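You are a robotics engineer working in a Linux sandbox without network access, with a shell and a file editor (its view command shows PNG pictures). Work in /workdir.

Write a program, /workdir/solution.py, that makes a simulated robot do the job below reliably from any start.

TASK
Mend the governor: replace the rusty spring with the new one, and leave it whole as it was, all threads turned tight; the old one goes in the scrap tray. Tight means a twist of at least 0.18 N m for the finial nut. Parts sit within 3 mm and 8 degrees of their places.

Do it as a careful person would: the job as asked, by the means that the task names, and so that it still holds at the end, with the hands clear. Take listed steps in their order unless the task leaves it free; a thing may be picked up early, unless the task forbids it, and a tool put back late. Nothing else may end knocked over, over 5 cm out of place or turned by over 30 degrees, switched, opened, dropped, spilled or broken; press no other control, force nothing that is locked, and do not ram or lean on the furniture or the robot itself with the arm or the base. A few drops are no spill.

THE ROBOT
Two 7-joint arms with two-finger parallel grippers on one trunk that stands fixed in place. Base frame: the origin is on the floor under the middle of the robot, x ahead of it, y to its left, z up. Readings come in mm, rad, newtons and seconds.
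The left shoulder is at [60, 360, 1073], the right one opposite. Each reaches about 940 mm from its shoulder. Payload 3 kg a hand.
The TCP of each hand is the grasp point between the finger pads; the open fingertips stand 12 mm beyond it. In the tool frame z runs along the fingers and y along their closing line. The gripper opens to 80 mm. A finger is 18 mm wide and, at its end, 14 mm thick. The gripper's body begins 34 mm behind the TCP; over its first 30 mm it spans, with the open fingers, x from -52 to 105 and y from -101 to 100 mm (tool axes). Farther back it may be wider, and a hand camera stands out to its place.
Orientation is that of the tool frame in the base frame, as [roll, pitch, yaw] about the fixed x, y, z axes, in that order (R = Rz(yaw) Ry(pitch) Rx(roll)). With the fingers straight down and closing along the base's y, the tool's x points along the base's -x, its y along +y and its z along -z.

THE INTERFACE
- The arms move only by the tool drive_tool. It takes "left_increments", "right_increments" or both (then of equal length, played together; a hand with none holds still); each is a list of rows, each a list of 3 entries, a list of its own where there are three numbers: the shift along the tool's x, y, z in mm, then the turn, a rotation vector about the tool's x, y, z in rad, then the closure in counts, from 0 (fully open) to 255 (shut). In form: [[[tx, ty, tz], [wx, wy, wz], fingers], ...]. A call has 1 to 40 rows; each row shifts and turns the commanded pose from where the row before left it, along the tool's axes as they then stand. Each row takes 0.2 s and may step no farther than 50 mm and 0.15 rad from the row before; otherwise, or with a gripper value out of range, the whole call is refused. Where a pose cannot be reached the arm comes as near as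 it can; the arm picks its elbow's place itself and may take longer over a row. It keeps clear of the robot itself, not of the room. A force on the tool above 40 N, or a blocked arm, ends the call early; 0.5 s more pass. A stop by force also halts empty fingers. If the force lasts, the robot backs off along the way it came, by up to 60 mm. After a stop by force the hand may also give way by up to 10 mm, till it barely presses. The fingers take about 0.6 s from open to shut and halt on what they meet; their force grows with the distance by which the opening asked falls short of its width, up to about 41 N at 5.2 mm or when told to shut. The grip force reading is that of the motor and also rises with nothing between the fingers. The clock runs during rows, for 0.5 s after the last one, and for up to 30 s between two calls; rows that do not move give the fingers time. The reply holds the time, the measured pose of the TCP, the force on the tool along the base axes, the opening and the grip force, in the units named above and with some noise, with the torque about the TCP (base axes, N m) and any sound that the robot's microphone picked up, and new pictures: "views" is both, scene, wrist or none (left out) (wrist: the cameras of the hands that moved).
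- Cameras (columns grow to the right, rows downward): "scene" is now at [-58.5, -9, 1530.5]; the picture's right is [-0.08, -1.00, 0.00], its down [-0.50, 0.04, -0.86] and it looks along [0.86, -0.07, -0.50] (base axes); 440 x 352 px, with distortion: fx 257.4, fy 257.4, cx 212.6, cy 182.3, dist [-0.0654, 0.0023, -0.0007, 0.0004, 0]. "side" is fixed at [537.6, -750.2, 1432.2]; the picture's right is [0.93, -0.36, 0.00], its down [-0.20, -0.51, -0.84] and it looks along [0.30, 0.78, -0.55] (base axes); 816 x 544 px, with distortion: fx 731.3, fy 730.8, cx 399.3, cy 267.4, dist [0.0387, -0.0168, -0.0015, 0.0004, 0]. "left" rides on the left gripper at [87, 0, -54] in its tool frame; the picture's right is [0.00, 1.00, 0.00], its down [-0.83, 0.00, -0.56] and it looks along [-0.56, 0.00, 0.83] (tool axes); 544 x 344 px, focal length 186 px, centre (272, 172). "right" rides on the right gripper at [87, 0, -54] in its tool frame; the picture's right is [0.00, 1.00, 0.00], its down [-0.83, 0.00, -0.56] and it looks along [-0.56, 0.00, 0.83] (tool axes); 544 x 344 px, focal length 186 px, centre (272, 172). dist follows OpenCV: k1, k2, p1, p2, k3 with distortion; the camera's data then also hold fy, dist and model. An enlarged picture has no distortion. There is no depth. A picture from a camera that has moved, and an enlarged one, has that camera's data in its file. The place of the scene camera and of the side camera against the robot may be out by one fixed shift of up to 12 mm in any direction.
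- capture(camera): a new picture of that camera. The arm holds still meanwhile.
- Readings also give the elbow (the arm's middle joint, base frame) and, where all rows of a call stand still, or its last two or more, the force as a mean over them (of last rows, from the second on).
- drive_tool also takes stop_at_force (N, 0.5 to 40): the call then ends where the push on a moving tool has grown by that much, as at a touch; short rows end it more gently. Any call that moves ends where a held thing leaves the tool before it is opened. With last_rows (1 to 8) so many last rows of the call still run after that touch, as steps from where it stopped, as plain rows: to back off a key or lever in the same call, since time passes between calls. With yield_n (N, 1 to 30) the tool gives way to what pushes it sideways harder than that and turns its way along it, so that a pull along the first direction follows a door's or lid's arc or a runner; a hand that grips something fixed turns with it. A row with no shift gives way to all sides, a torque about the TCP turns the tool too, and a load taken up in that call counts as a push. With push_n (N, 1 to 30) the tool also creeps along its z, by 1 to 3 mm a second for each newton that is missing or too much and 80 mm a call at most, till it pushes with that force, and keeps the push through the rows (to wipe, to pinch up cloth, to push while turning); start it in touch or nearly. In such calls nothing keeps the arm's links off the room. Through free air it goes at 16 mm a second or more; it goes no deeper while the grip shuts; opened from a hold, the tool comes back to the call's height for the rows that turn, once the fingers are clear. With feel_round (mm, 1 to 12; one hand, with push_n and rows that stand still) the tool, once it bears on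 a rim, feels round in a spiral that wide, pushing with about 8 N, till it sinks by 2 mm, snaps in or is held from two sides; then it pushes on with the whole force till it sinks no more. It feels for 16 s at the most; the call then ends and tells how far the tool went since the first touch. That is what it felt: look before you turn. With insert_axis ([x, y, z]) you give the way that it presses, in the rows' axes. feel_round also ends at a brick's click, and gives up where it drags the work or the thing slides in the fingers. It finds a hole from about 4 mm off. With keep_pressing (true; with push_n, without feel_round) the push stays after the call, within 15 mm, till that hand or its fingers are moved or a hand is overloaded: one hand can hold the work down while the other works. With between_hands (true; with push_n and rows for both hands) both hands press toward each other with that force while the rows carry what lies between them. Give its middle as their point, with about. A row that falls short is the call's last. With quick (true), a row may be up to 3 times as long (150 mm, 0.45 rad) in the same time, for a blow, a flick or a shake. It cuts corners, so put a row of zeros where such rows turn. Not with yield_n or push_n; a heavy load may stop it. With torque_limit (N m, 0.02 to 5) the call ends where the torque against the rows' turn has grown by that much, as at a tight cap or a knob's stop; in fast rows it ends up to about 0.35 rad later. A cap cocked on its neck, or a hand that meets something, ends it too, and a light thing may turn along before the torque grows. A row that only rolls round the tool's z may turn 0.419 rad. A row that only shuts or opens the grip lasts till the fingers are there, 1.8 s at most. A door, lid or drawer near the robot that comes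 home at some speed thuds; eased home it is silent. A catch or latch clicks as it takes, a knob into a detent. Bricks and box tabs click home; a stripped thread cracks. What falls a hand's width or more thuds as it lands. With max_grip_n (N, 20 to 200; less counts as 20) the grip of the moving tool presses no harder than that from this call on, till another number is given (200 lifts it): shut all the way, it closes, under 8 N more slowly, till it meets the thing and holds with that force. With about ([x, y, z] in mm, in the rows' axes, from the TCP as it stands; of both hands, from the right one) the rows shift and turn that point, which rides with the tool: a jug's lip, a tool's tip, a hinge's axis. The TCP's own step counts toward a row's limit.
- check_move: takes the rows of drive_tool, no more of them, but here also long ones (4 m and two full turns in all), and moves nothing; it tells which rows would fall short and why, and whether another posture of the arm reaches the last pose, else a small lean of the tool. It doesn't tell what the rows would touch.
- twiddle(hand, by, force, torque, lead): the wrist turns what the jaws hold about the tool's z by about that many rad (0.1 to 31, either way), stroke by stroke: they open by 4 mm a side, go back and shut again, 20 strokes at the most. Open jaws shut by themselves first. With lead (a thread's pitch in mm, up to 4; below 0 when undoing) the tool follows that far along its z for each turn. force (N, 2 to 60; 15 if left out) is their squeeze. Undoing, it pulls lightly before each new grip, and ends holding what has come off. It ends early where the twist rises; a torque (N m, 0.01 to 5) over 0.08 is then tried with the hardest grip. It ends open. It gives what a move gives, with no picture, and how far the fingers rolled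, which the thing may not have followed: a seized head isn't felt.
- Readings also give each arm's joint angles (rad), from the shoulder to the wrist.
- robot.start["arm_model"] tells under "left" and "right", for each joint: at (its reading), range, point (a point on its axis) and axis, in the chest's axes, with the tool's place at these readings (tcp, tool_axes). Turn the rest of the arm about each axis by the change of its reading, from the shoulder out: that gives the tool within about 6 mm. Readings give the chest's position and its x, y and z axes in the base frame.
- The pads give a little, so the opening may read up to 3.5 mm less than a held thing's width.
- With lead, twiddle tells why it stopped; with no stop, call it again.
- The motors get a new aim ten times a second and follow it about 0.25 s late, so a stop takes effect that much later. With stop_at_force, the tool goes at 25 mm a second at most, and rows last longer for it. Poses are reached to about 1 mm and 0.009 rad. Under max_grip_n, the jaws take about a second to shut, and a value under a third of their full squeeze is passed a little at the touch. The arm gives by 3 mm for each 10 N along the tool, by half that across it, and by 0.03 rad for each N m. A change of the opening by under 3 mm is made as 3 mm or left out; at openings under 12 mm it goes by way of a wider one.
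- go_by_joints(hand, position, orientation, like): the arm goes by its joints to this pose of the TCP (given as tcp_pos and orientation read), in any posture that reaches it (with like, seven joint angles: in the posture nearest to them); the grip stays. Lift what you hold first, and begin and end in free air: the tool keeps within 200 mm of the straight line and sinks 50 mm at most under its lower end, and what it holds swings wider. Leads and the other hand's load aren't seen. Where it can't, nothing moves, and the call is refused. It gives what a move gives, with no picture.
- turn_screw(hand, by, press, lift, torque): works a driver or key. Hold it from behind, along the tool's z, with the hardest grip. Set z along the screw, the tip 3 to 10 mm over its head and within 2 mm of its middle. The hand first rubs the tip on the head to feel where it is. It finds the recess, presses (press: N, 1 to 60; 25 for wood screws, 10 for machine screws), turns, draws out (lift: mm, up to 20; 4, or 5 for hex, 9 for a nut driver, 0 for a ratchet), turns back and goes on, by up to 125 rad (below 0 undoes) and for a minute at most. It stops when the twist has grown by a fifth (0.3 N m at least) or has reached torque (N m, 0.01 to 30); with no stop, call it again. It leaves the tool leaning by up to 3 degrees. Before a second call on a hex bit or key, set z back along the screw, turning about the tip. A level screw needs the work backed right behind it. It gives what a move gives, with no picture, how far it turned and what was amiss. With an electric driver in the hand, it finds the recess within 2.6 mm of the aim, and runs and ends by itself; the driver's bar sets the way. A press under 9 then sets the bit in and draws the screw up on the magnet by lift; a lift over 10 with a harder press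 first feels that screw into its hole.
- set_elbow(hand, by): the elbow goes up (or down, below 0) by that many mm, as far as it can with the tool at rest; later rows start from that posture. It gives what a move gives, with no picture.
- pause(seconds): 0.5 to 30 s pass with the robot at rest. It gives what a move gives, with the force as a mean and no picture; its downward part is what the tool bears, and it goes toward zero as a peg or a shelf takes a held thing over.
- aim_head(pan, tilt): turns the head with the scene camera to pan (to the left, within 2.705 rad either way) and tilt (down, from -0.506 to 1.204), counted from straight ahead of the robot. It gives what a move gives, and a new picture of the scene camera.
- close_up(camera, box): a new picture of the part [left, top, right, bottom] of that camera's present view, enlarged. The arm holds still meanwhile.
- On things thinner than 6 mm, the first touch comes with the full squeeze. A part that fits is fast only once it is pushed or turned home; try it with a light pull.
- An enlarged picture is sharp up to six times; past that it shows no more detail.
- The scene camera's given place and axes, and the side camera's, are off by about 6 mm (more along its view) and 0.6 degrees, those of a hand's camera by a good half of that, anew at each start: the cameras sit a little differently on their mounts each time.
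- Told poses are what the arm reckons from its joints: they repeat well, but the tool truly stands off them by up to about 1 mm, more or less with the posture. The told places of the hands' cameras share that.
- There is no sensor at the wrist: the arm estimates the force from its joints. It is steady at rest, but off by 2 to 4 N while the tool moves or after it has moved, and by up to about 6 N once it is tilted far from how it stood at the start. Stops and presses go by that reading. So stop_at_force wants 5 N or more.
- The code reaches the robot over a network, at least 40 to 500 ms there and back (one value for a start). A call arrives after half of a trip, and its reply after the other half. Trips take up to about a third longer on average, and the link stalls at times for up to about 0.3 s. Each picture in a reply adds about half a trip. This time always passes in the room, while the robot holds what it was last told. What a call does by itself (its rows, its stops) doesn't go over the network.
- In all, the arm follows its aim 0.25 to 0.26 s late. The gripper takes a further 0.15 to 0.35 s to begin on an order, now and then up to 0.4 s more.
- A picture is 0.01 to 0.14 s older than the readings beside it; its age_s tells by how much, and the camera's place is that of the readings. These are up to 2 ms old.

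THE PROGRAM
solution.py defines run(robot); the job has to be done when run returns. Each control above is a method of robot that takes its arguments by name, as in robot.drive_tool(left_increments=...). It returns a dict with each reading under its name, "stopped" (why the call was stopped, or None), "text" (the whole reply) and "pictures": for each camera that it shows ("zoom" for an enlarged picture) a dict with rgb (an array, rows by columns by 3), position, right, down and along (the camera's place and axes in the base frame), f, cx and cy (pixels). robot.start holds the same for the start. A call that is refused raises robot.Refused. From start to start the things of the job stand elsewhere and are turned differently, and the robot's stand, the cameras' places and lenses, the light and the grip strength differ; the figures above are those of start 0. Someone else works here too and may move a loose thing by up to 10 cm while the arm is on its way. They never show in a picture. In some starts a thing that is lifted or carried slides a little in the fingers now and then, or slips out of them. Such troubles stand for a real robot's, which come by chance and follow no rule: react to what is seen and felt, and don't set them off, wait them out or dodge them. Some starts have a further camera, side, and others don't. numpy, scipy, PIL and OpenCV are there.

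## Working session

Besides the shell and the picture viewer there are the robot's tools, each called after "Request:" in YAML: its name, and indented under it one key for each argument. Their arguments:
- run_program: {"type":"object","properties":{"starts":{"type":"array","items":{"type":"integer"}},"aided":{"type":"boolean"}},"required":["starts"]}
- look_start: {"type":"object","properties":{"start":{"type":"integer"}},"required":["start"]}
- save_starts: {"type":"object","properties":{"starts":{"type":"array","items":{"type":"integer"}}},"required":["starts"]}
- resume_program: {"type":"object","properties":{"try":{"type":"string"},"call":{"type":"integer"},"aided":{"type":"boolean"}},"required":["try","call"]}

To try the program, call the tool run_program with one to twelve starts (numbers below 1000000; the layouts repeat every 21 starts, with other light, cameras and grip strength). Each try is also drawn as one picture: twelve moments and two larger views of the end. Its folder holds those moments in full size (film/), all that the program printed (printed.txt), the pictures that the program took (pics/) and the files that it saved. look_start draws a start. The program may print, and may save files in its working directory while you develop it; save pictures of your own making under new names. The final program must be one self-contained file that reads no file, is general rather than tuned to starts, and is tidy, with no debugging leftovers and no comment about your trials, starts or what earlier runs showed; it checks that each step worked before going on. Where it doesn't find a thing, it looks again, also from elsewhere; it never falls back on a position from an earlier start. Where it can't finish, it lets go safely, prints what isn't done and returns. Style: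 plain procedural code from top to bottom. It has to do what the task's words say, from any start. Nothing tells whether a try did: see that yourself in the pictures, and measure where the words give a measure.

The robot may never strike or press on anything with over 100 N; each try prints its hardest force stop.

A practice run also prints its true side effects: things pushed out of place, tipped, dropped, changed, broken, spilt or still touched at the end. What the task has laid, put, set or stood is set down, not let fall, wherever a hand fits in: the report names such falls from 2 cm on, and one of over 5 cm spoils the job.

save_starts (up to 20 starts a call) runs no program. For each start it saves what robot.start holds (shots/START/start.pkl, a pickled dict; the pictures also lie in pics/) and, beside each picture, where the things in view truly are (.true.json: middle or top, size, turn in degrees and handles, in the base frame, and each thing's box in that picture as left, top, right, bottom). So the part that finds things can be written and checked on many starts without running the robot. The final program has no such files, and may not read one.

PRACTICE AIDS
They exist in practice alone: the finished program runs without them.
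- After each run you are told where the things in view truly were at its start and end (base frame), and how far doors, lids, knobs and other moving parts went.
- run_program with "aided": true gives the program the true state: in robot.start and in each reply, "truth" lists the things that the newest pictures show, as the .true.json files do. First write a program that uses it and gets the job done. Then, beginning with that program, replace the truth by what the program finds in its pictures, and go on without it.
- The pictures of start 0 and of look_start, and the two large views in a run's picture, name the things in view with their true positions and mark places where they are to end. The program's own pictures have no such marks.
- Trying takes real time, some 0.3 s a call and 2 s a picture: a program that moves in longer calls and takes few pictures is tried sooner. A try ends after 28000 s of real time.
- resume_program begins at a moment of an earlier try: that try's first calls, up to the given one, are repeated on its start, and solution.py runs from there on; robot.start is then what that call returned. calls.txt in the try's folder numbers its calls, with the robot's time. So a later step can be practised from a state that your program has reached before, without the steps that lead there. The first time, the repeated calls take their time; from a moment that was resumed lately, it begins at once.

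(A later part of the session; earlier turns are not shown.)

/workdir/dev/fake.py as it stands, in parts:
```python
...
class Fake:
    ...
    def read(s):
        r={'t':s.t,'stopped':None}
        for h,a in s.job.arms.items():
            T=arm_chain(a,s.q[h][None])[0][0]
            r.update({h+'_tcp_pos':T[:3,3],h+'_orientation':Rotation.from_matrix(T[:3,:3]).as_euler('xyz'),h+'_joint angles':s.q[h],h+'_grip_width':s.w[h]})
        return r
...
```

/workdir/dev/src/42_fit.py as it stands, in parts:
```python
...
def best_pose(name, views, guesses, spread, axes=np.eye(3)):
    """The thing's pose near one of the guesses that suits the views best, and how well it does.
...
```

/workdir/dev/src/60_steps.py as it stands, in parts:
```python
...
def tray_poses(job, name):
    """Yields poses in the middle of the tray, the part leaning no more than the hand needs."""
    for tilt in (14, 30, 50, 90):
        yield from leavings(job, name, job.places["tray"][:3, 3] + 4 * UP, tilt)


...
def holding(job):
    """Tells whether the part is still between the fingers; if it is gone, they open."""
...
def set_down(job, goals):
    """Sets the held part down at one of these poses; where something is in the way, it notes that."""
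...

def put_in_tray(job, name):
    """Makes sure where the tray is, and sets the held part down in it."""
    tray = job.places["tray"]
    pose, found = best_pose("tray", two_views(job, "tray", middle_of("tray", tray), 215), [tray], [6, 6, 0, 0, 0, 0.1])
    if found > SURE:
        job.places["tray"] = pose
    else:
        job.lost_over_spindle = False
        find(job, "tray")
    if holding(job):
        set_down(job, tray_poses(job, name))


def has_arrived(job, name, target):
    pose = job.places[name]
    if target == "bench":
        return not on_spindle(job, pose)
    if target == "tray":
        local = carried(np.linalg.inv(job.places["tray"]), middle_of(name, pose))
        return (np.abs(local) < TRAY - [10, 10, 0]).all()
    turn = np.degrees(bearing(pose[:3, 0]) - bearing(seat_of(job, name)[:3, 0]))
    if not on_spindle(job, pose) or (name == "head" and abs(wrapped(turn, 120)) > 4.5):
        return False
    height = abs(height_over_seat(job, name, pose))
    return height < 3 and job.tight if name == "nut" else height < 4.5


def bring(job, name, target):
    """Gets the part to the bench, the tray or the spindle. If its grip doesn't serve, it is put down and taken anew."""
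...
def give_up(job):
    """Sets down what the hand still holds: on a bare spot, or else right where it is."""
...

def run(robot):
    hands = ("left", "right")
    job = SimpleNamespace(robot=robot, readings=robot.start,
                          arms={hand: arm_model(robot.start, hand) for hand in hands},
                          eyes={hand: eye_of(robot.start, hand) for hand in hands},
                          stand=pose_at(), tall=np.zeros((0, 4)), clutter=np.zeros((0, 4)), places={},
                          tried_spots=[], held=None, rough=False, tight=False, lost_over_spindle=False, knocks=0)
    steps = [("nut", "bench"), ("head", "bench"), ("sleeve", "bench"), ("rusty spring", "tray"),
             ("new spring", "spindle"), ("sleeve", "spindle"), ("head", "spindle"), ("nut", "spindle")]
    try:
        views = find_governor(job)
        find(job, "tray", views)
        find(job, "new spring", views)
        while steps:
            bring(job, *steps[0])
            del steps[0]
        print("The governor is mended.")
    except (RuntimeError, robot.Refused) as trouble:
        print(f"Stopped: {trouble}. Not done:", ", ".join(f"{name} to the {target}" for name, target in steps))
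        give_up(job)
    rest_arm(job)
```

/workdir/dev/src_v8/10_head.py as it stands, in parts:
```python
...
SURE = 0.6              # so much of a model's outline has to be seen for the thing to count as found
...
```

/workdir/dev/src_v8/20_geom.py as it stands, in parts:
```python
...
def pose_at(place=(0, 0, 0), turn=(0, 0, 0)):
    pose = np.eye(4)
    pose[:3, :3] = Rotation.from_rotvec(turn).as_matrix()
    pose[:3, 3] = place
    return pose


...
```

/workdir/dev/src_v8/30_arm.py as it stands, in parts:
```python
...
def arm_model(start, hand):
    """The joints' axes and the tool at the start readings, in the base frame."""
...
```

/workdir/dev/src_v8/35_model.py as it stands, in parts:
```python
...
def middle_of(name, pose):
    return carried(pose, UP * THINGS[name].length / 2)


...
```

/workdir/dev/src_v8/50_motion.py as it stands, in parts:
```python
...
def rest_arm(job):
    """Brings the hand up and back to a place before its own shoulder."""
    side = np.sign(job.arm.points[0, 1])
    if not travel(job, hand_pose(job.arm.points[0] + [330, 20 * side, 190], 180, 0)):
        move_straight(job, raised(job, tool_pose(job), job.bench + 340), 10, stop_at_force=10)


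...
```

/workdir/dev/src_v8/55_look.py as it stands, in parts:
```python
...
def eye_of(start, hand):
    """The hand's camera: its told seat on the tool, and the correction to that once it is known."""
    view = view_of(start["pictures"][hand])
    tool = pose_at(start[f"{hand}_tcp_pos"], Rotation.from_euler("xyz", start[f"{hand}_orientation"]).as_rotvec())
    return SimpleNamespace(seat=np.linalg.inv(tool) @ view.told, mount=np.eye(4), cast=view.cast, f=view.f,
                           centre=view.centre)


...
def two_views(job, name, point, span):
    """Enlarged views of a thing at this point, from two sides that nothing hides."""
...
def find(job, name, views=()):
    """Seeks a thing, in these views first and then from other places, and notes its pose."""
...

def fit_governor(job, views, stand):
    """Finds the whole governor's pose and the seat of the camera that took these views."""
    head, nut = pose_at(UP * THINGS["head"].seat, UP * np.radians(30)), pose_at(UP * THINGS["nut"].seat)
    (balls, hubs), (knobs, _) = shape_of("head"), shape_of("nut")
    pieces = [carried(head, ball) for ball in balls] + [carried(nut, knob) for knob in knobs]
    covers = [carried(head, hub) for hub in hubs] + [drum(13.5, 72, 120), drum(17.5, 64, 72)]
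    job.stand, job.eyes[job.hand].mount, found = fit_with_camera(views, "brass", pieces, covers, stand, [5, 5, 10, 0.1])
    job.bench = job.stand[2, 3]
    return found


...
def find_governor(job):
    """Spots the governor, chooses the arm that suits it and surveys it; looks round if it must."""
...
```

```bash
cd /workdir; sed -n '/bring rusty spring tray/,/bring new spring/p' runs/072_start97/log.txt | cut -c1-200 | sed 's/  */ /g; s/moved \[[^]]*\]//; s/q \[[^]]*\]//' | head -24; echo; grep -E "fit[0-9]+ .* found 0\.[0-3]" runs/0[5-7]*/log.txt | sed 's/  */ /g; s/moved \[[^]]*\]//' | awk -F: '!s[$1]++' | cut -c1-160
```

```text
 412.4 #125 bring rusty spring tray
 412.4 #125 pick rusty spring
 429.5 #133 = pick held rusty spring tcp [445.3 -99.5 961.8] tilt 50 head -120  w 21.1 g 43.3 cpu 0.6
 429.5 #133 put_in_tray rusty spring
 440.4 #139 fit14 tray found 0.97 mid [595.2 -35. 751.5] tilt 0.0  | err [ 0.2 -0. -0.5] true tilt 0 yaw -180.0
 440.4 #139 set_down
 440.4 #139 carry
 444.5 #143 fit15 rusty spring found 0.82 mid [596.5 -35.1 789.3] tilt 11.1  | err [-0.5 -0.1 -0.7] true tilt 12 yaw -59.0
 445.8 #144 = carry goal [591.9 -35. 746.7] tcp [597.4 -35.5 801.7] tilt 33 head -0  w 21.1 g 42.6 cpu 0.2
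 445.8 #144 lower
 449.2 #145 > drive_tool {'stop_at_force': 6} tcp [597.9 -35.5 772. ] w 21.1 F [ 0.5 -2.1 -0.4] | stopped in row 12 (left hand): touch; the commanded pose now lies on the row's line, as far
 449.2 #145 = lower 0.1 cpu 0.0
 452.0 #147 find rusty spring
 480.2 #166 fit16 rusty spring found 0.00 mid [592. -33.6 752.8] tilt 90.0  | err [ -7. -40.6 -5.2] true tilt 0 yaw -60.0
 480.2 #166 fit17 rusty spring found 0.00 mid [592. -33.6 750.8] tilt 90.0  | err [ -7. -40.6 -7.2] true tilt 0 yaw -60.0
 480.2 #166 fit18 rusty spring found 0.00 mid [592. -33.6 752.9] tilt 90.0  | err [ -7. -40.6 -5.1] true tilt 0 yaw -60.0
 482.5 #167 > set_elbow {'hand': 'left', 'by': 31.839841813567773} tcp [591.2 -33.1 843.8] w 37.0 F [-0.5 -1. -0.9] | [ 295. 253.2 1273. ]
 492.7 #173 fit19 rusty spring found 0.41 mid [ 712.9 -208.2 752. ] tilt 90.0  | err [ 113.9 -215.2 -6. ] true tilt 0 yaw -60.0
 492.7 #173 fit20 rusty spring found 0.44 mid [ 712.9 -208.5 750.8] tilt 90.0  | err [ 113.9 -215.5 -7.2] true tilt 0 yaw -60.0
 492.7 #173 fit21 rusty spring found 0.43 mid [ 712.9 -208.3 752. ] tilt 92.3  | err [ 113.9 -215.3 -6. ] true tilt 0 yaw -60.0
 503.3 #179 fit22 rusty spring found 0.03 mid [ 829.4 -112.8 753.9] tilt 90.0  | err [ 230.4 -119.8 -4.1] true tilt 0 yaw -60.0
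 503.3 #179 fit23 rusty spring found 0.02 mid [ 829. -113.1 750.8] tilt 90.0  | err [ 230. -120.1 -7.2] true tilt 0 yaw -60.0
 503.3 #179 fit24 rusty spring found 0.03 mid [ 829.5 -112.9 753.9] tilt 90.2  | err [ 230.5 -119.9 -4.1] true tilt 0 yaw -60.0
 511.1 #183 > set_elbow {'hand': 'left', 'by': 18.515568753280604} tcp [ 338.8 41.1 1072.3] w 37.0 F [-0.6 -0.7 -0.8] | [ -7.1 348.9 1392.1]

runs/054_start44/log.txt: 640.7 #234 fit28 nut found 0.00 mid [416.8 -60.3 752.4] tilt 0.1  | err [16.8 83.7 -0.6] true tilt 0 yaw -105.0
runs/054_start45/log.txt: 493.4 #176 fit19 new spring found 0.03 mid [ 454.3 -142.1 779.5] tilt 90.0  | err [ 0.3 -0.1 -0.5] true tilt 90 yaw 140.0
runs/054_start47/log.txt: 526.0 #221 fit28 head found 0.00 mid [503.3 -95.3 765.9] tilt 0.1  | err [-53.7 -45.3 -0.1] true tilt 0 yaw 140.0
runs/054_start54/log.txt: 52.7 # 45 fit5 new spring found 0.39 mid [ 680.5 -125.5 752.9] tilt 0.0  | err [-0.5 -0.5 -9.1] true tilt 0 yaw -176.0
runs/057_start56/log.txt: 448.9 #172 fit19 new spring found 0.01 mid [676.9 -51.8 749.7] tilt 90.0  | err [ 47.9 -13.8 -1.3] true tilt 90 yaw -109.0
runs/057_start58/log.txt: 577.1 #214 fit27 nut found 0.00 mid [635.7 220. 752.9] tilt 0.2  | err [-83.3 -12. -0.1] true tilt 0 yaw -142.0
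runs/057_start61/log.txt: 516.4 #210 fit29 nut found 0.00 mid [685.3 -94.1 751.2] tilt 0.5  | err [ 46.3 -28.1 -1.8] true tilt 0 yaw -107.0
runs/057_start63/log.txt: 524.5 #182 fit21 new spring found 0.35 mid [ 871.8 -203.5 749.9] tilt 90.0  | err [ 0.8 0.5 -1.1] true tilt 90 yaw 93.0
runs/059_start67/log.txt: 616.4 #227 fit28 nut found 0.00 mid [629.4 -37. 752.1] tilt 0.0  | err [ -8.6 -67. -0.9] true tilt 0 yaw 71.0
runs/059_start68/log.txt: 320.7 # 79 fit8 nut found 0.01 mid [610. -13.3 783.6] tilt 0.3  | err [-1. 0.7 30.6] true tilt 0 yaw 179.0
runs/068_start252/log.txt: 308.9 # 83 fit7 nut found 0.21 mid [661.2 95.6 750.4] tilt 90.0  | err [423.2 41.6 737.4] true tilt 0 yaw -100.0
runs/071_start126/log.txt: 409.7 #113 fit11 head found 0.38 mid [ 755.9 -138.1 760.4] tilt 111.0  | err [ 3.9 1.9 -8.6] true tilt 37 yaw -117.0
runs/072_start88/log.txt: 571.1 #218 fit27 nut found 0.00 mid [565.5 -47.1 752.6] tilt 0.5  | err [-7.5 50.9 -0.4] true tilt 0 yaw 28.0
runs/072_start97/log.txt: 480.2 #166 fit16 rusty spring found 0.00 mid [592. -33.6 752.8] tilt 90.0  | err [ -7. -40.6 -5.2] true tilt 0 yaw -60.0
runs/074_start108/log.txt: 619.8 #253 fit29 sleeve found 0.36 mid [544.6 -97.3 945.6] tilt 1.1  | err [ 0.6 -0.3 -0.4] true tilt 4 yaw -170.0
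runs/074_start109/log.txt: 573.5 #203 fit27 head found 0.30 mid [747.8 -7.3 960.3] tilt 0.3  | err [-6.2 -0.3 1.3] true tilt 1 yaw -88.0
runs/074_start114/log.txt: 496.7 #214 fit28 head found 0.00 mid [614.5 19.5 767.6] tilt 0.2  | err [ 16.5 -70.5 1.6] true tilt 0 yaw -80.0
```

```bash
cd /workdir; python - <<'EOF'
p='dev/src/60_steps.py'; s=open(p).read()
old=s[s.index('def put_in_tray(job, name):'):s.index('def has_arrived(')]
new='''def put_in_tray(job, name):
    confirm_tray(job)
    if holding(job):
        set_down(job, tray_poses(job, name))


'''
s=s.replace(old,new)
old=s[s.index('def run(robot):'):]
new='''def new_job(robot):
    """All that the program knows. The survey adds the bench's height, its map and the choice of arms."""
    hands = ("left", "right")
    return SimpleNamespace(
        robot=robot, readings=robot.start,
        arms={hand: arm_model(robot.start, hand) for hand in hands},
        eyes={hand: eye_of(robot.start, hand) for hand in hands},
        stand=pose_at(),                # the pose of the governor's foot
        places={},                      # the poses of the things that are known and not held
        tall=np.zeros((0, 4)),          # balls that cover what else rises from the bench
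        clutter=np.zeros((0, 4)),       # and what lies low on it
        held=None, in_hand=None,        # the part between the fingers, and its pose in the tool frame
        rough=False,                    # that part is only pinched
        lost_over_spindle=False,        # a part that is sought may have stayed on the spindle
        tight=False,                    # the nut has stood the twist
        tried_spots=[], misses=0, knocks=0)


def run(robot):
    job = new_job(robot)
    steps = [("nut", "bench"), ("head", "bench"), ("sleeve", "bench"), ("rusty spring", "tray"),
             ("new spring", "spindle"), ("sleeve", "spindle"), ("head", "spindle"), ("nut", "spindle")]
    try:
        views = find_governor(job)
        find(job, "tray", views)
        find(job, "new spring", views)
        while steps:
            bring(job, *steps[0])
            del steps[0]
        # Someone may have moved the tray or the old spring meanwhile.
        steps.append(("rusty spring", "tray"))
        confirm_tray(job)
        find(job, "rusty spring")
        bring(job, *steps[0])
        print("The governor is mended.")
    except (RuntimeError, robot.Refused) as trouble:
        print(f"Stopped: {trouble}. Not done:", ", ".join(f"{name} to the {target}" for name, target in steps))
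        give_up(job)
    rest_arm(job)
'''
s=s.replace(old,new)
open(p,'w').write(s)
p='dev/src/55_look.py'; s=open(p).read()
s=s.replace('''def fit_governor(job, views, stand):''','''def confirm_tray(job):
    """Looks from two sides whether the tray is still in its place, and seeks it if not."""
    tray, job.lost_over_spindle = job.places["tray"], False
    pose, found = best_pose("tray", two_views(job, "tray", middle_of("tray", tray), 215), [tray], [6, 6, 0, 0, 0, 0.1])
    if found > SURE:
        job.places["tray"] = pose
    else:
        find(job, "tray")


def fit_governor(job, views, stand):''')
open(p,'w').write(s)
EOF
dev/mk.sh; awk 'length>120' dev/src/*.py; grep -h "tray found" runs/07[24]*/log.txt | awk '{for(i=1;i<=NF;i++) if($i=="found") print $(i+1)}' | sort | head -8 | tr '\n' ' '
```

```text
0.73 0.75 0.76 0.82 0.82 0.83 0.83 0.84 
```

Request:
run_program:
  starts: [117,118,119,120,121,122,123,124,125,378,127,129]
  aided: true

```text
start 117: the program ran to its end; ended at 1178 s after 434 calls; force stops 0; side effects: none; picture: runs/075_start117/film.png
truly, at the start (base frame, mm): spring middle [681.0, -125.0, 762.0], turned -176.0 degrees; governor sleeve middle [750.0, -5.0, 850.0], turned -90.0 degrees; three-ball governor head middle [755.0, -5.0, 886.0], turned -90.0 degrees; finial nut middle [750.0, -5.0, 925.0], turned -90.0 degrees; rusty spring middle [750.0, -5.0, 826.0], turned -90.0 degrees; scrap tray top [685.0, 145.0, 744.0], turned -90.0 degrees; pressure gauge middle [600.0, 264.0, 749.0], turned -82.0 degrees; steam whistle middle [691.0, 263.0, 749.0], turned -100.0 degrees; brown card box right front ear middle [630.0, 352.0, 741.0], turned to -0.0 degrees (shut 90.0, open 0.0)
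truly, at the end (base frame, mm): spring middle [750.0, -5.0, 826.0], turned -47.0 degrees; governor sleeve middle [750.0, -5.0, 850.0], turned -90.0 degrees; three-ball governor head middle [755.0, -5.0, 886.0], turned -91.0 degrees; finial nut middle [750.0, -5.0, 925.0], turned 136.0 degrees; rusty spring middle [684.0, 137.0, 758.0], turned 83.0 degrees; scrap tray top [685.0, 145.0, 744.0], turned -90.0 degrees
truly, parts that move: brown card box right front ear turns from 90 (shut) to 0 (open) degrees: -0 at the start, -0 to -0 on the way, -0 at the end; brown card box right side turns from 90 (shut) to 0 (open) degrees: 0 at the start, 0 to 0 on the way, 0 at the end; brown card box right back ear turns from 90 (shut) to 0 (open) degrees: 0 at the start, 0 to 0 on the way, 0 at the end; brown card box right lid wing turns from 90 (shut) to 0 (open) degrees: 0 at the start, 0 to 0 on the way, 0 at the end; brown card box front wall turns from 90 (shut) to 0 (open) degrees: -0 at the start, -0 to -0 on the way, -0 at the end; brown card box wall top turns from 90 (shut) to 0 (open) degrees: -0 at the start, -0 to -0 on the way, -0 at the end; brown card box inner wall turns from 90 (shut) to 0 (open) degrees: 0 at the start, 0 to 0 on the way, 0 at the end
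The new spring is not in the fingers.
The governor is mended.

start 118: the program ran to its end; ended at 784 s after 279 calls; force stops 0; side effects: none; picture: runs/075_start118/film.png
truly, at the start (base frame, mm): spring middle [383.0, -10.0, 754.0], turned -165.0 degrees; governor sleeve middle [445.0, -100.0, 850.0], turned -180.0 degrees; three-ball governor head middle [445.0, -105.0, 886.0], turned -180.0 degrees; finial nut middle [445.0, -100.0, 925.0], turned -180.0 degrees; rusty spring middle [445.0, -100.0, 826.0], turned -180.0 degrees; scrap tray top [595.0, -35.0, 744.0], turned -180.0 degrees; leaflet middle [445.0, -393.0, 873.0], turned -174.0 degrees; scrap tray middle [595.0, -35.0, 752.0], turned -180.0 degrees
truly, at the end (base frame, mm): spring middle [445.0, -100.0, 826.0], turned 158.0 degrees; governor sleeve middle [445.0, -100.0, 850.0], turned 180.0 degrees; three-ball governor head middle [445.0, -105.0, 886.0], turned 179.0 degrees; finial nut middle [445.0, -100.0, 925.0], turned -76.0 degrees; rusty spring middle [593.0, -36.0, 758.0], turned -58.0 degrees; scrap tray top [595.0, -35.0, 744.0], turned -180.0 degrees; leaflet middle [445.0, -393.0, 873.0], turned -174.0 degrees
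truly, parts that move: brown card box right side turns from 90 (shut) to 0 (open) degrees: 0 at the start, 0 to 0 on the way, 0 at the end; brown card box right back ear turns from 90 (shut) to 0 (open) degrees: 0 at the start, 0 to 0 on the way, 0 at the end; brown card box right front ear turns from 90 (shut) to 0 (open) degrees: -0 at the start, -0 to -0 on the way, -0 at the end; brown card box right lid wing turns from 90 (shut) to 0 (open) degrees: 0 at the start, 0 to 0 on the way, 0 at the end; brown card box wall top turns from 90 (shut) to 0 (open) degrees: -0 at the start, -0 to -0 on the way, -0 at the end
The governor is mended.

start 119: the program ran to its end; ended at 842 s after 294 calls; force stops 0; side effects: none; picture: runs/075_start119/film.png
truly, at the start (base frame, mm): spring middle [679.0, -54.0, 751.0], turned 86.0 degrees; governor sleeve middle [750.0, -105.0, 850.0], turned -90.0 degrees; three-ball governor head middle [755.0, -105.0, 886.0], turned -90.0 degrees; finial nut middle [750.0, -105.0, 925.0], turned -90.0 degrees; rusty spring middle [750.0, -105.0, 826.0], turned -90.0 degrees; scrap tray top [685.0, 45.0, 744.0], turned -90.0 degrees
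truly, at the end (base frame, mm): spring middle [750.0, -105.0, 826.0], turned 119.0 degrees; governor sleeve middle [750.0, -105.0, 850.0], turned -143.0 degrees; three-ball governor head middle [755.0, -105.0, 886.0], turned -91.0 degrees; finial nut middle [750.0, -105.0, 925.0], turned 35.0 degrees; rusty spring middle [684.0, 39.0, 758.0], turned -10.0 degrees; scrap tray top [685.0, 45.0, 744.0], turned -90.0 degrees
truly, parts that move: brown card box right side turns from 90 (shut) to 0 (open) degrees: 0 at the start, 0 to 0 on the way, 0 at the end; brown card box right back ear turns from 90 (shut) to 0 (open) degrees: 0 at the start, 0 to 0 on the way, 0 at the end; brown card box right front ear turns from 90 (shut) to 0 (open) degrees: -0 at the start, -0 to -0 on the way, -0 at the end; brown card box right lid wing turns from 90 (shut) to 0 (open) degrees: 0 at the start, 0 to 0 on the way, 0 at the end; brown card box front wall turns from 90 (shut) to 0 (open) degrees: -0 at the start, -0 to -0 on the way, -0 at the end; brown card box inner wall turns from 90 (shut) to 0 (open) degrees: 0 at the start, 0 to 0 on the way, 0 at the end
The governor is mended.

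start 120: the program ran to its end; ended at 780 s after 266 calls; force stops 0; side effects: none; picture: runs/075_start120/film.png
truly, at the start (base frame, mm): spring middle [420.0, -35.0, 762.0], turned 45.0 degrees; governor sleeve middle [545.0, -100.0, 850.0], turned -180.0 degrees; three-ball governor head middle [545.0, -105.0, 886.0], turned -180.0 degrees; finial nut middle [545.0, -100.0, 925.0], turned -180.0 degrees; rusty spring middle [545.0, -100.0, 826.0], turned -180.0 degrees; scrap tray top [695.0, -35.0, 744.0], turned -180.0 degrees; leaflet middle [548.0, -386.0, 873.0], turned -178.0 degrees
truly, at the end (base frame, mm): spring middle [545.0, -100.0, 826.0], turned 0.0 degrees; governor sleeve middle [545.0, -100.0, 850.0], turned -9.0 degrees; three-ball governor head middle [545.0, -105.0, 886.0], turned -180.0 degrees; finial nut middle [545.0, -100.0, 925.0], turned -41.0 degrees; rusty spring middle [690.0, -34.0, 758.0], turned 151.0 degrees; scrap tray top [695.0, -35.0, 744.0], turned 180.0 degrees
truly, parts that move: brown card box right side turns from 90 (shut) to 0 (open) degrees: 0 at the start, 0 to 0 on the way, 0 at the end; brown card box right back ear turns from 90 (shut) to 0 (open) degrees: 0 at the start, 0 to 0 on the way, 0 at the end; brown card box right front ear turns from 90 (shut) to 0 (open) degrees: -0 at the start, -0 to -0 on the way, -0 at the end; brown card box right lid wing turns from 90 (shut) to 0 (open) degrees: 0 at the start, 0 to 0 on the way, 0 at the end
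The governor is mended.

start 121: the program ran to its end; ended at 800 s after 266 calls; force stops 0; side effects: none; picture: runs/075_start121/film.png
truly, at the start (base frame, mm): spring middle [638.0, -60.0, 751.0], turned -48.0 degrees; governor sleeve middle [750.0, 95.0, 850.0], turned -90.0 degrees; three-ball governor head middle [755.0, 95.0, 886.0], turned -90.0 degrees; finial nut middle [750.0, 95.0, 925.0], turned -90.0 degrees; rusty spring middle [750.0, 95.0, 826.0], turned -90.0 degrees; scrap tray top [620.0, 95.0, 744.0], turned -7.0 degrees; pressure gauge middle [600.0, 364.0, 749.0], turned -82.0 degrees; steam whistle middle [691.0, 363.0, 749.0], turned -100.0 degrees; brown card box right front ear middle [630.0, 452.0, 741.0], turned to -0.0 degrees (shut 90.0, open 0.0)
truly, at the end (base frame, mm): spring middle [750.0, 94.0, 826.0], turned 68.0 degrees; governor sleeve middle [750.0, 95.0, 850.0], turned 50.0 degrees; three-ball governor head middle [755.0, 95.0, 886.0], turned -90.0 degrees; finial nut middle [750.0, 95.0, 925.0], turned 71.0 degrees; rusty spring middle [614.0, 94.0, 758.0], turned -92.0 degrees; scrap tray top [620.0, 95.0, 744.0], turned -7.0 degrees
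truly, parts that move: brown card box right front ear turns from 90 (shut) to 0 (open) degrees: -0 at the start, -0 to -0 on the way, -0 at the end; brown card box right side turns from 90 (shut) to 0 (open) degrees: 0 at the start, 0 to 0 on the way, 0 at the end; brown card box right back ear turns from 90 (shut) to 0 (open) degrees: 0 at the start, 0 to 0 on the way, 0 at the end; brown card box front wall turns from 90 (shut) to 0 (open) degrees: -0 at the start, -0 to -0 on the way, -0 at the end; brown card box right lid wing turns from 90 (shut) to 0 (open) degrees: 0 at the start, 0 to 0 on the way, 0 at the end
The governor is mended.

start 122: the program ran to its end; ended at 841 s after 306 calls; force stops 0; side effects: none; picture: runs/075_start122/film.png
truly, at the start (base frame, mm): spring middle [649.0, -130.0, 754.0], turned 32.0 degrees; governor sleeve middle [545.0, -100.0, 850.0], turned -180.0 degrees; three-ball governor head middle [545.0, -105.0, 886.0], turned -180.0 degrees; finial nut middle [545.0, -100.0, 925.0], turned -180.0 degrees; rusty spring middle [545.0, -100.0, 826.0], turned -180.0 degrees; scrap tray top [577.0, 4.0, 744.0], turned -99.0 degrees; leaflet middle [556.0, -356.0, 873.0], turned 178.0 degrees
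truly, at the end (base frame, mm): spring middle [545.0, -100.0, 826.0], turned 41.0 degrees; governor sleeve middle [545.0, -100.0, 850.0], turned 172.0 degrees; three-ball governor head middle [545.0, -105.0, 886.0], turned 180.0 degrees; finial nut middle [545.0, -100.0, 925.0], turned -114.0 degrees; rusty spring middle [544.0, 18.0, 758.0], turned -137.0 degrees; scrap tray top [577.0, 4.0, 744.0], turned -98.0 degrees
truly, parts that move: brown card box right side turns from 90 (shut) to 0 (open) degrees: 0 at the start, 0 to 0 on the way, 0 at the end; brown card box right back ear turns from 90 (shut) to 0 (open) degrees: 0 at the start, 0 to 0 on the way, 0 at the end; brown card box right front ear turns from 90 (shut) to 0 (open) degrees: -0 at the start, -0 to -0 on the way, -0 at the end; brown card box right lid wing turns from 90 (shut) to 0 (open) degrees: 0 at the start, 0 to 0 on the way, 0 at the end; brown card box front wall turns from 90 (shut) to 0 (open) degrees: -0 at the start, -0 to -0 on the way, -0 at the end; brown card box wall top turns from 90 (shut) to 0 (open) degrees: -0 at the start, -0 to -0 on the way, -0 at the end
The governor is mended.

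start 123: the program ran to its end; ended at 907 s after 356 calls; force stops 0; side effects: none; picture: runs/075_start123/film.png
truly, at the start (base frame, mm): spring middle [738.0, 29.0, 762.0], turned 31.0 degrees; governor sleeve middle [750.0, -5.0, 850.0], turned -90.0 degrees; three-ball governor head middle [755.0, -5.0, 886.0], turned -90.0 degrees; finial nut middle [750.0, -5.0, 925.0], turned -90.0 degrees; rusty spring middle [750.0, -5.0, 826.0], turned -90.0 degrees; scrap tray top [615.0, -8.0, 744.0], turned -165.0 degrees; peg board middle [715.0, -160.0, 750.0], turned -90.0 degrees
truly, at the end (base frame, mm): spring middle [750.0, -5.0, 826.0], turned 36.0 degrees; governor sleeve middle [750.0, -6.0, 850.0], turned 0.0 degrees; three-ball governor head middle [755.0, -6.0, 886.0], turned -93.0 degrees; finial nut middle [750.0, -5.0, 925.0], turned -145.0 degrees; rusty spring middle [613.0, -8.0, 758.0], turned -171.0 degrees; scrap tray top [615.0, -8.0, 744.0], turned -165.0 degrees
truly, parts that move: brown card box right side turns from 90 (shut) to 0 (open) degrees: 0 at the start, 0 to 0 on the way, 0 at the end; brown card box right back ear turns from 90 (shut) to 0 (open) degrees: 0 at the start, 0 to 0 on the way, 0 at the end; brown card box right front ear turns from 90 (shut) to 0 (open) degrees: -0 at the start, -0 to -0 on the way, -0 at the end; brown card box front wall turns from 90 (shut) to 0 (open) degrees: -0 at the start, -0 to -0 on the way, -0 at the end; brown card box right lid wing turns from 90 (shut) to 0 (open) degrees: 0 at the start, 0 to 0 on the way, 0 at the end
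The nut is not in the fingers.
The governor is mended.

start 124: the program ran to its end; ended at 792 s after 273 calls; force stops 0; side effects: none; picture: runs/075_start124/film.png
truly, at the start (base frame, mm): spring middle [562.0, -50.0, 754.0], turned 109.0 degrees; governor sleeve middle [750.0, -5.0, 850.0], turned -90.0 degrees; three-ball governor head middle [755.0, -5.0, 886.0], turned -90.0 degrees; finial nut middle [750.0, -5.0, 925.0], turned -90.0 degrees; rusty spring middle [750.0, -5.0, 826.0], turned -90.0 degrees; scrap tray top [685.0, 145.0, 744.0], turned -90.0 degrees
truly, at the end (base frame, mm): spring middle [750.0, -5.0, 826.0], turned 126.0 degrees; governor sleeve middle [750.0, -6.0, 850.0], turned -129.0 degrees; three-ball governor head middle [755.0, -6.0, 886.0], turned -91.0 degrees; finial nut middle [750.0, -5.0, 925.0], turned -87.0 degrees; rusty spring middle [683.0, 136.0, 758.0], turned 48.0 degrees; scrap tray top [685.0, 145.0, 744.0], turned -90.0 degrees
truly, parts that move: brown card box right side turns from 90 (shut) to 0 (open) degrees: 0 at the start, 0 to 0 on the way, 0 at the end; brown card box right back ear turns from 90 (shut) to 0 (open) degrees: 0 at the start, 0 to 0 on the way, 0 at the end; brown card box right front ear turns from 90 (shut) to 0 (open) degrees: -0 at the start, -0 to -0 on the way, -0 at the end; brown card box inner wall turns from 90 (shut) to 0 (open) degrees: 0 at the start, 0 to 0 on the way, 0 at the end; brown card box right lid wing turns from 90 (shut) to 0 (open) degrees: 0 at the start, 0 to 0 on the way, 0 at the end; brown card box front wall turns from 90 (shut) to 0 (open) degrees: -0 at the start, -0 to -0 on the way, -0 at the end
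The governor is mended.

start 125: the program ran to its end; ended at 910 s after 367 calls; force stops 0; side effects: none; picture: runs/075_start125/film.png
truly, at the start (base frame, mm): spring middle [659.0, 31.0, 762.0], turned 94.0 degrees; governor sleeve middle [750.0, 195.0, 850.0], turned -90.0 degrees; three-ball governor head middle [755.0, 195.0, 886.0], turned -90.0 degrees; finial nut middle [750.0, 195.0, 925.0], turned -90.0 degrees; rusty spring middle [750.0, 195.0, 826.0], turned -90.0 degrees; scrap tray top [639.0, 171.0, 744.0], turned 98.0 degrees; pressure gauge middle [600.0, 464.0, 749.0], turned -82.0 degrees; peg board middle [693.0, 50.0, 750.0], turned -89.0 degrees
truly, at the end (base frame, mm): spring middle [750.0, 194.0, 826.0], turned 139.0 degrees; governor sleeve middle [751.0, 195.0, 850.0], turned 124.0 degrees; three-ball governor head middle [756.0, 194.0, 886.0], turned -90.0 degrees; finial nut middle [750.0, 195.0, 925.0], turned -19.0 degrees; rusty spring middle [635.0, 165.0, 758.0], turned 39.0 degrees; scrap tray top [639.0, 171.0, 744.0], turned 98.0 degrees
truly, parts that move: brown card box right side turns from 90 (shut) to 0 (open) degrees: 0 at the start, 0 to 0 on the way, 0 at the end; brown card box right front ear turns from 90 (shut) to 0 (open) degrees: -0 at the start, -0 to -0 on the way, -0 at the end; brown card box right back ear turns from 90 (shut) to 0 (open) degrees: 0 at the start, 0 to 0 on the way, 0 at the end; brown card box right lid wing turns from 90 (shut) to 0 (open) degrees: 0 at the start, 0 to 0 on the way, 0 at the end; brown card box front wall turns from 90 (shut) to 0 (open) degrees: -0 at the start, -0 to -0 on the way, -0 at the end; brown card box wall top turns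 from 90 (shut) to 0 (open) degrees: -0 at the start, -0 to -0 on the way, -0 at the end
The nut is not in the fingers.
The governor is mended.

start 378: the program ran to its end; ended at 1014 s after 330 calls; force stops 0; side effects: none; picture: runs/075_start378/film.png
truly, at the start (base frame, mm): spring middle [866.0, -128.0, 751.0], turned -88.0 degrees; governor sleeve middle [800.0, -155.0, 850.0], turned -90.0 degrees; three-ball governor head middle [805.0, -155.0, 886.0], turned -90.0 degrees; finial nut middle [800.0, -155.0, 925.0], turned -90.0 degrees; rusty spring middle [800.0, -155.0, 826.0], turned -90.0 degrees; scrap tray top [735.0, -5.0, 744.0], turned -90.0 degrees; pressure gauge middle [650.0, 114.0, 749.0], turned -82.0 degrees; steam whistle middle [741.0, 114.0, 749.0], turned -100.0 degrees; brown card box right front ear middle [680.0, 202.0, 741.0], turned to -0.0 degrees (shut 90.0, open 0.0); brown card box right side middle [770.0, 202.0, 741.0], turned to 0.0 degrees (shut 90.0, open 0.0); scrap tray middle [735.0, -5.0, 752.0], turned -90.0 degrees; red handwheel middle [825.0, 110.0, 749.0], turned -90.0 degrees; brown card box wall top middle [657.0, 315.0, 741.0], turned to -0.0 degrees (shut 90.0, open 0.0); brown card box front wall middle [682.0, 315.0, 741.0], turned to -0.0 degrees (shut 90.0, open 0.0); brown card box inner wall middle [633.0, 315.0, 741.0], turned to 0.0 degrees (shut 90.0, open 0.0); brown card box middle [770.0, 315.0, 741.0], turned -90.0 degrees
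truly, at the end (base frame, mm): spring middle [800.0, -155.0, 826.0], turned 22.0 degrees; governor sleeve middle [800.0, -155.0, 850.0], turned -140.0 degrees; three-ball governor head middle [805.0, -155.0, 886.0], turned -91.0 degrees; finial nut middle [800.0, -155.0, 925.0], turned 169.0 degrees; rusty spring middle [732.0, -10.0, 758.0], turned -28.0 degrees; scrap tray top [735.0, -5.0, 744.0], turned -90.0 degrees
truly, parts that move: brown card box right front ear turns from 90 (shut) to 0 (open) degrees: -0 at the start, -0 to -0 on the way, -0 at the end; brown card box right side turns from 90 (shut) to 0 (open) degrees: 0 at the start, 0 to 0 on the way, 0 at the end; brown card box wall top turns from 90 (shut) to 0 (open) degrees: -0 at the start, -0 to -0 on the way, -0 at the end; brown card box front wall turns from 90 (shut) to 0 (open) degrees: -0 at the start, -0 to -0 on the way, -0 at the end; brown card box inner wall turns from 90 (shut) to 0 (open) degrees: 0 at the start, 0 to 0 on the way, 0 at the end; brown card box right back ear turns from 90 (shut) to 0 (open) degrees: 0 at the start, 0 to 0 on the way, 0 at the end; brown card box right lid wing turns from 90 (shut) to 0 (open) degrees: 0 at the start, 0 to 0 on the way, 0 at the end
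The governor is mended.

start 127: the program ran to its end; ended at 809 s after 269 calls; force stops 0; side effects: none; picture: runs/075_start127/film.png
truly, at the start (base frame, mm): spring middle [498.0, 6.0, 754.0], turned -159.0 degrees; governor sleeve middle [495.0, -100.0, 850.0], turned -180.0 degrees; three-ball governor head middle [495.0, -105.0, 886.0], turned -180.0 degrees; finial nut middle [495.0, -100.0, 925.0], turned -180.0 degrees; rusty spring middle [495.0, -100.0, 826.0], turned -180.0 degrees; scrap tray top [645.0, -35.0, 744.0], turned -180.0 degrees; leaflet middle [488.0, -432.0, 873.0], turned -178.0 degrees
truly, at the end (base frame, mm): spring middle [495.0, -100.0, 826.0], turned -171.0 degrees; governor sleeve middle [495.0, -100.0, 850.0], turned 110.0 degrees; three-ball governor head middle [495.0, -105.0, 886.0], turned 178.0 degrees; finial nut middle [495.0, -100.0, 925.0], turned -119.0 degrees; rusty spring middle [641.0, -33.0, 758.0], turned -9.0 degrees; scrap tray top [645.0, -35.0, 744.0], turned 180.0 degrees
truly, parts that move: brown card box right side turns from 90 (shut) to 0 (open) degrees: 0 at the start, 0 to 0 on the way, 0 at the end; brown card box right back ear turns from 90 (shut) to 0 (open) degrees: 0 at the start, 0 to 0 on the way, 0 at the end; brown card box right front ear turns from 90 (shut) to 0 (open) degrees: -0 at the start, -0 to -0 on the way, -0 at the end; brown card box right lid wing turns from 90 (shut) to 0 (open) degrees: 0 at the start, 0 to 0 on the way, 0 at the end
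The governor is mended.

start 129: the program ran to its end; ended at 897 s after 322 calls; force stops 0; side effects: none; picture: runs/075_start129/film.png
truly, at the start (base frame, mm): spring middle [606.0, -161.0, 751.0], turned 32.0 degrees; governor sleeve middle [545.0, -100.0, 850.0], turned -180.0 degrees; three-ball governor head middle [545.0, -105.0, 886.0], turned -180.0 degrees; finial nut middle [545.0, -100.0, 925.0], turned -180.0 degrees; rusty spring middle [545.0, -100.0, 826.0], turned -180.0 degrees; scrap tray top [551.0, 23.0, 744.0], turned 48.0 degrees; leaflet middle [551.0, -426.0, 873.0], turned -177.0 degrees
truly, at the end (base frame, mm): spring middle [545.0, -100.0, 826.0], turned 118.0 degrees; governor sleeve middle [545.0, -100.0, 850.0], turned 161.0 degrees; three-ball governor head middle [545.0, -105.0, 886.0], turned 179.0 degrees; finial nut middle [545.0, -100.0, 925.0], turned -133.0 degrees; rusty spring middle [558.0, 29.0, 758.0], turned 143.0 degrees; scrap tray top [551.0, 23.0, 744.0], turned 48.0 degrees
truly, parts that move: brown card box right side turns from 90 (shut) to 0 (open) degrees: 0 at the start, 0 to 0 on the way, 0 at the end; brown card box right back ear turns from 90 (shut) to 0 (open) degrees: 0 at the start, 0 to 0 on the way, 0 at the end; brown card box right front ear turns from 90 (shut) to 0 (open) degrees: -0 at the start, -0 to -0 on the way, -0 at the end; brown card box right lid wing turns from 90 (shut) to 0 (open) degrees: 0 at the start, 0 to 0 on the way, 0 at the end; brown card box wall top turns from 90 (shut) to 0 (open) degrees: -0 at the start, -0 to -0 on the way, -0 at the end; brown card box front wall turns from 90 (shut) to 0 (open) degrees: -0 at the start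, -0 to -0 on the way, -0 at the end; brown card box inner wall turns from 90 (shut) to 0 (open) degrees: 0 at the start, 0 to 0 on the way, 0 at the end
The governor is mended.
```

```bash
cd /workdir; for s in 117 122 123 125; do echo "== $s"; grep -E " (bring|find|pick|nudge) |left the tool|travel failed|held None|found 0\.[0-2]" runs/075_start$s/log.txt | grep -v "= pick held [^N]" | sed 's/  */ /g; s/moved \[[^]]*\]//; s/q \[[^]]*\]//; s/^ *[0-9.]* #//' | cut -c1-120 | awk '/bring/{b=$0; n=0; next} / pick [a-z ]*$/{n++; if(n==1) next} {if(b){print b; b=""}; print "   " $0}' | tail -n +3 | head -34; done
```

```text
== 117
 70 bring head bench
    82 fit9 head found 0.28 mid [564.1 -45.8 794.7] tilt 0.3  | err [-4.9 2.2 0.7] true tilt 0 yaw -103.0
105 bring rusty spring tray
   127 find rusty spring
146 bring new spring spindle
   159 > drive_tool {} tcp [711.9 -69.8 910.9] w 0.0 F [ 1.1 -2.3 -0.1] | heard: thud stopped in row 8 (left hand): the hel
   159 travel failed to [750.6 -3.7 961.3] dump 2 tcp [711.9 -69.8 910.9] tilt 42 head 14  w 0.0 g 30.4
   160 find new spring
   180 pick new spring
   189 = pick held None tcp [664.9 -85.9 801.2] tilt 10 head -174  w 37.0 g 0.0 cpu 0.4
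   189 find new spring
   210 pick new spring
   218 = pick held None tcp [655.3 -87.1 803.7] tilt 20 head -173  w 37.0 g 0.1 cpu 0.4
   218 find new spring
   239 pick new spring
   257 find new spring
   278 pick new spring
   297 find new spring
   316 pick new spring
376 bring nut spindle
   414 find rusty spring
== 122
106 bring rusty spring tray
   128 find rusty spring
   150 fit15 rusty spring found 0.01 mid [570.1 18.3 754. ] tilt 90.0  | err [26.1 0.3 -4. ] true tilt 0 yaw -137.0
   150 fit16 rusty spring found 0.01 mid [570.7 19.1 751.5] tilt 90.0  | err [26.7 1.1 -6.5] true tilt 0 yaw -137.0
   150 fit17 rusty spring found 0.01 mid [570. 18.4 754. ] tilt 90.0  | err [26. 0.4 -4. ] true tilt 0 yaw -137.0
   165 fit21 rusty spring found 0.25 mid [ 383.8 -147.4 763.9] tilt 90.0  | err [-160.2 -165.4 5.9] true tilt 0 yaw -137.0
   165 fit22 rusty spring found 0.24 mid [ 382.1 -156.8 751.5] tilt 90.0  | err [-161.9 -174.8 -6.5] true tilt 0 yaw -137.0
   165 fit23 rusty spring found 0.25 mid [ 383.8 -147.3 764.1] tilt 89.3  | err [-160.2 -165.3 6.1] true tilt 0 yaw -137.0
245 bring nut spindle
   284 find rusty spring
== 123
 46 bring nut bench
    63 > drive_tool {} tcp [707.8 -95.8 899.1] w 0.0 F [-0.9 -0.4 0.7] | heard: thud stopped in row 6 (right hand): the hel
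    63 travel failed to [707.8 -95.1 783.7] dump 2 tcp [707.8 -95.8 899.1] tilt 0 head 20  w 0.0 g 0.0
    64 find nut
117 bring rusty spring tray
   140 find rusty spring
219 bring nut spindle
   236 find nut
   257 pick nut
   276 find nut
   297 pick nut
   335 find rusty spring
== 125
 44 bring nut bench
    62 > drive_tool {} tcp [658.6 284. 869.9] w 15.0 F [ 0.7 -1.2 2.3] | heard: thud stopped in row 8 (left hand): the held
    62 travel failed to [659.4 284.5 783.6] dump 2 tcp [658.6 284. 869.9] tilt 0 head -90  w 15.0 g 0.0
    63 find nut
119 bring rusty spring tray
   142 find rusty spring
228 bring nut spindle
   246 find nut
   265 pick nut
   284 find nut
   305 pick nut
   344 find rusty spring
```

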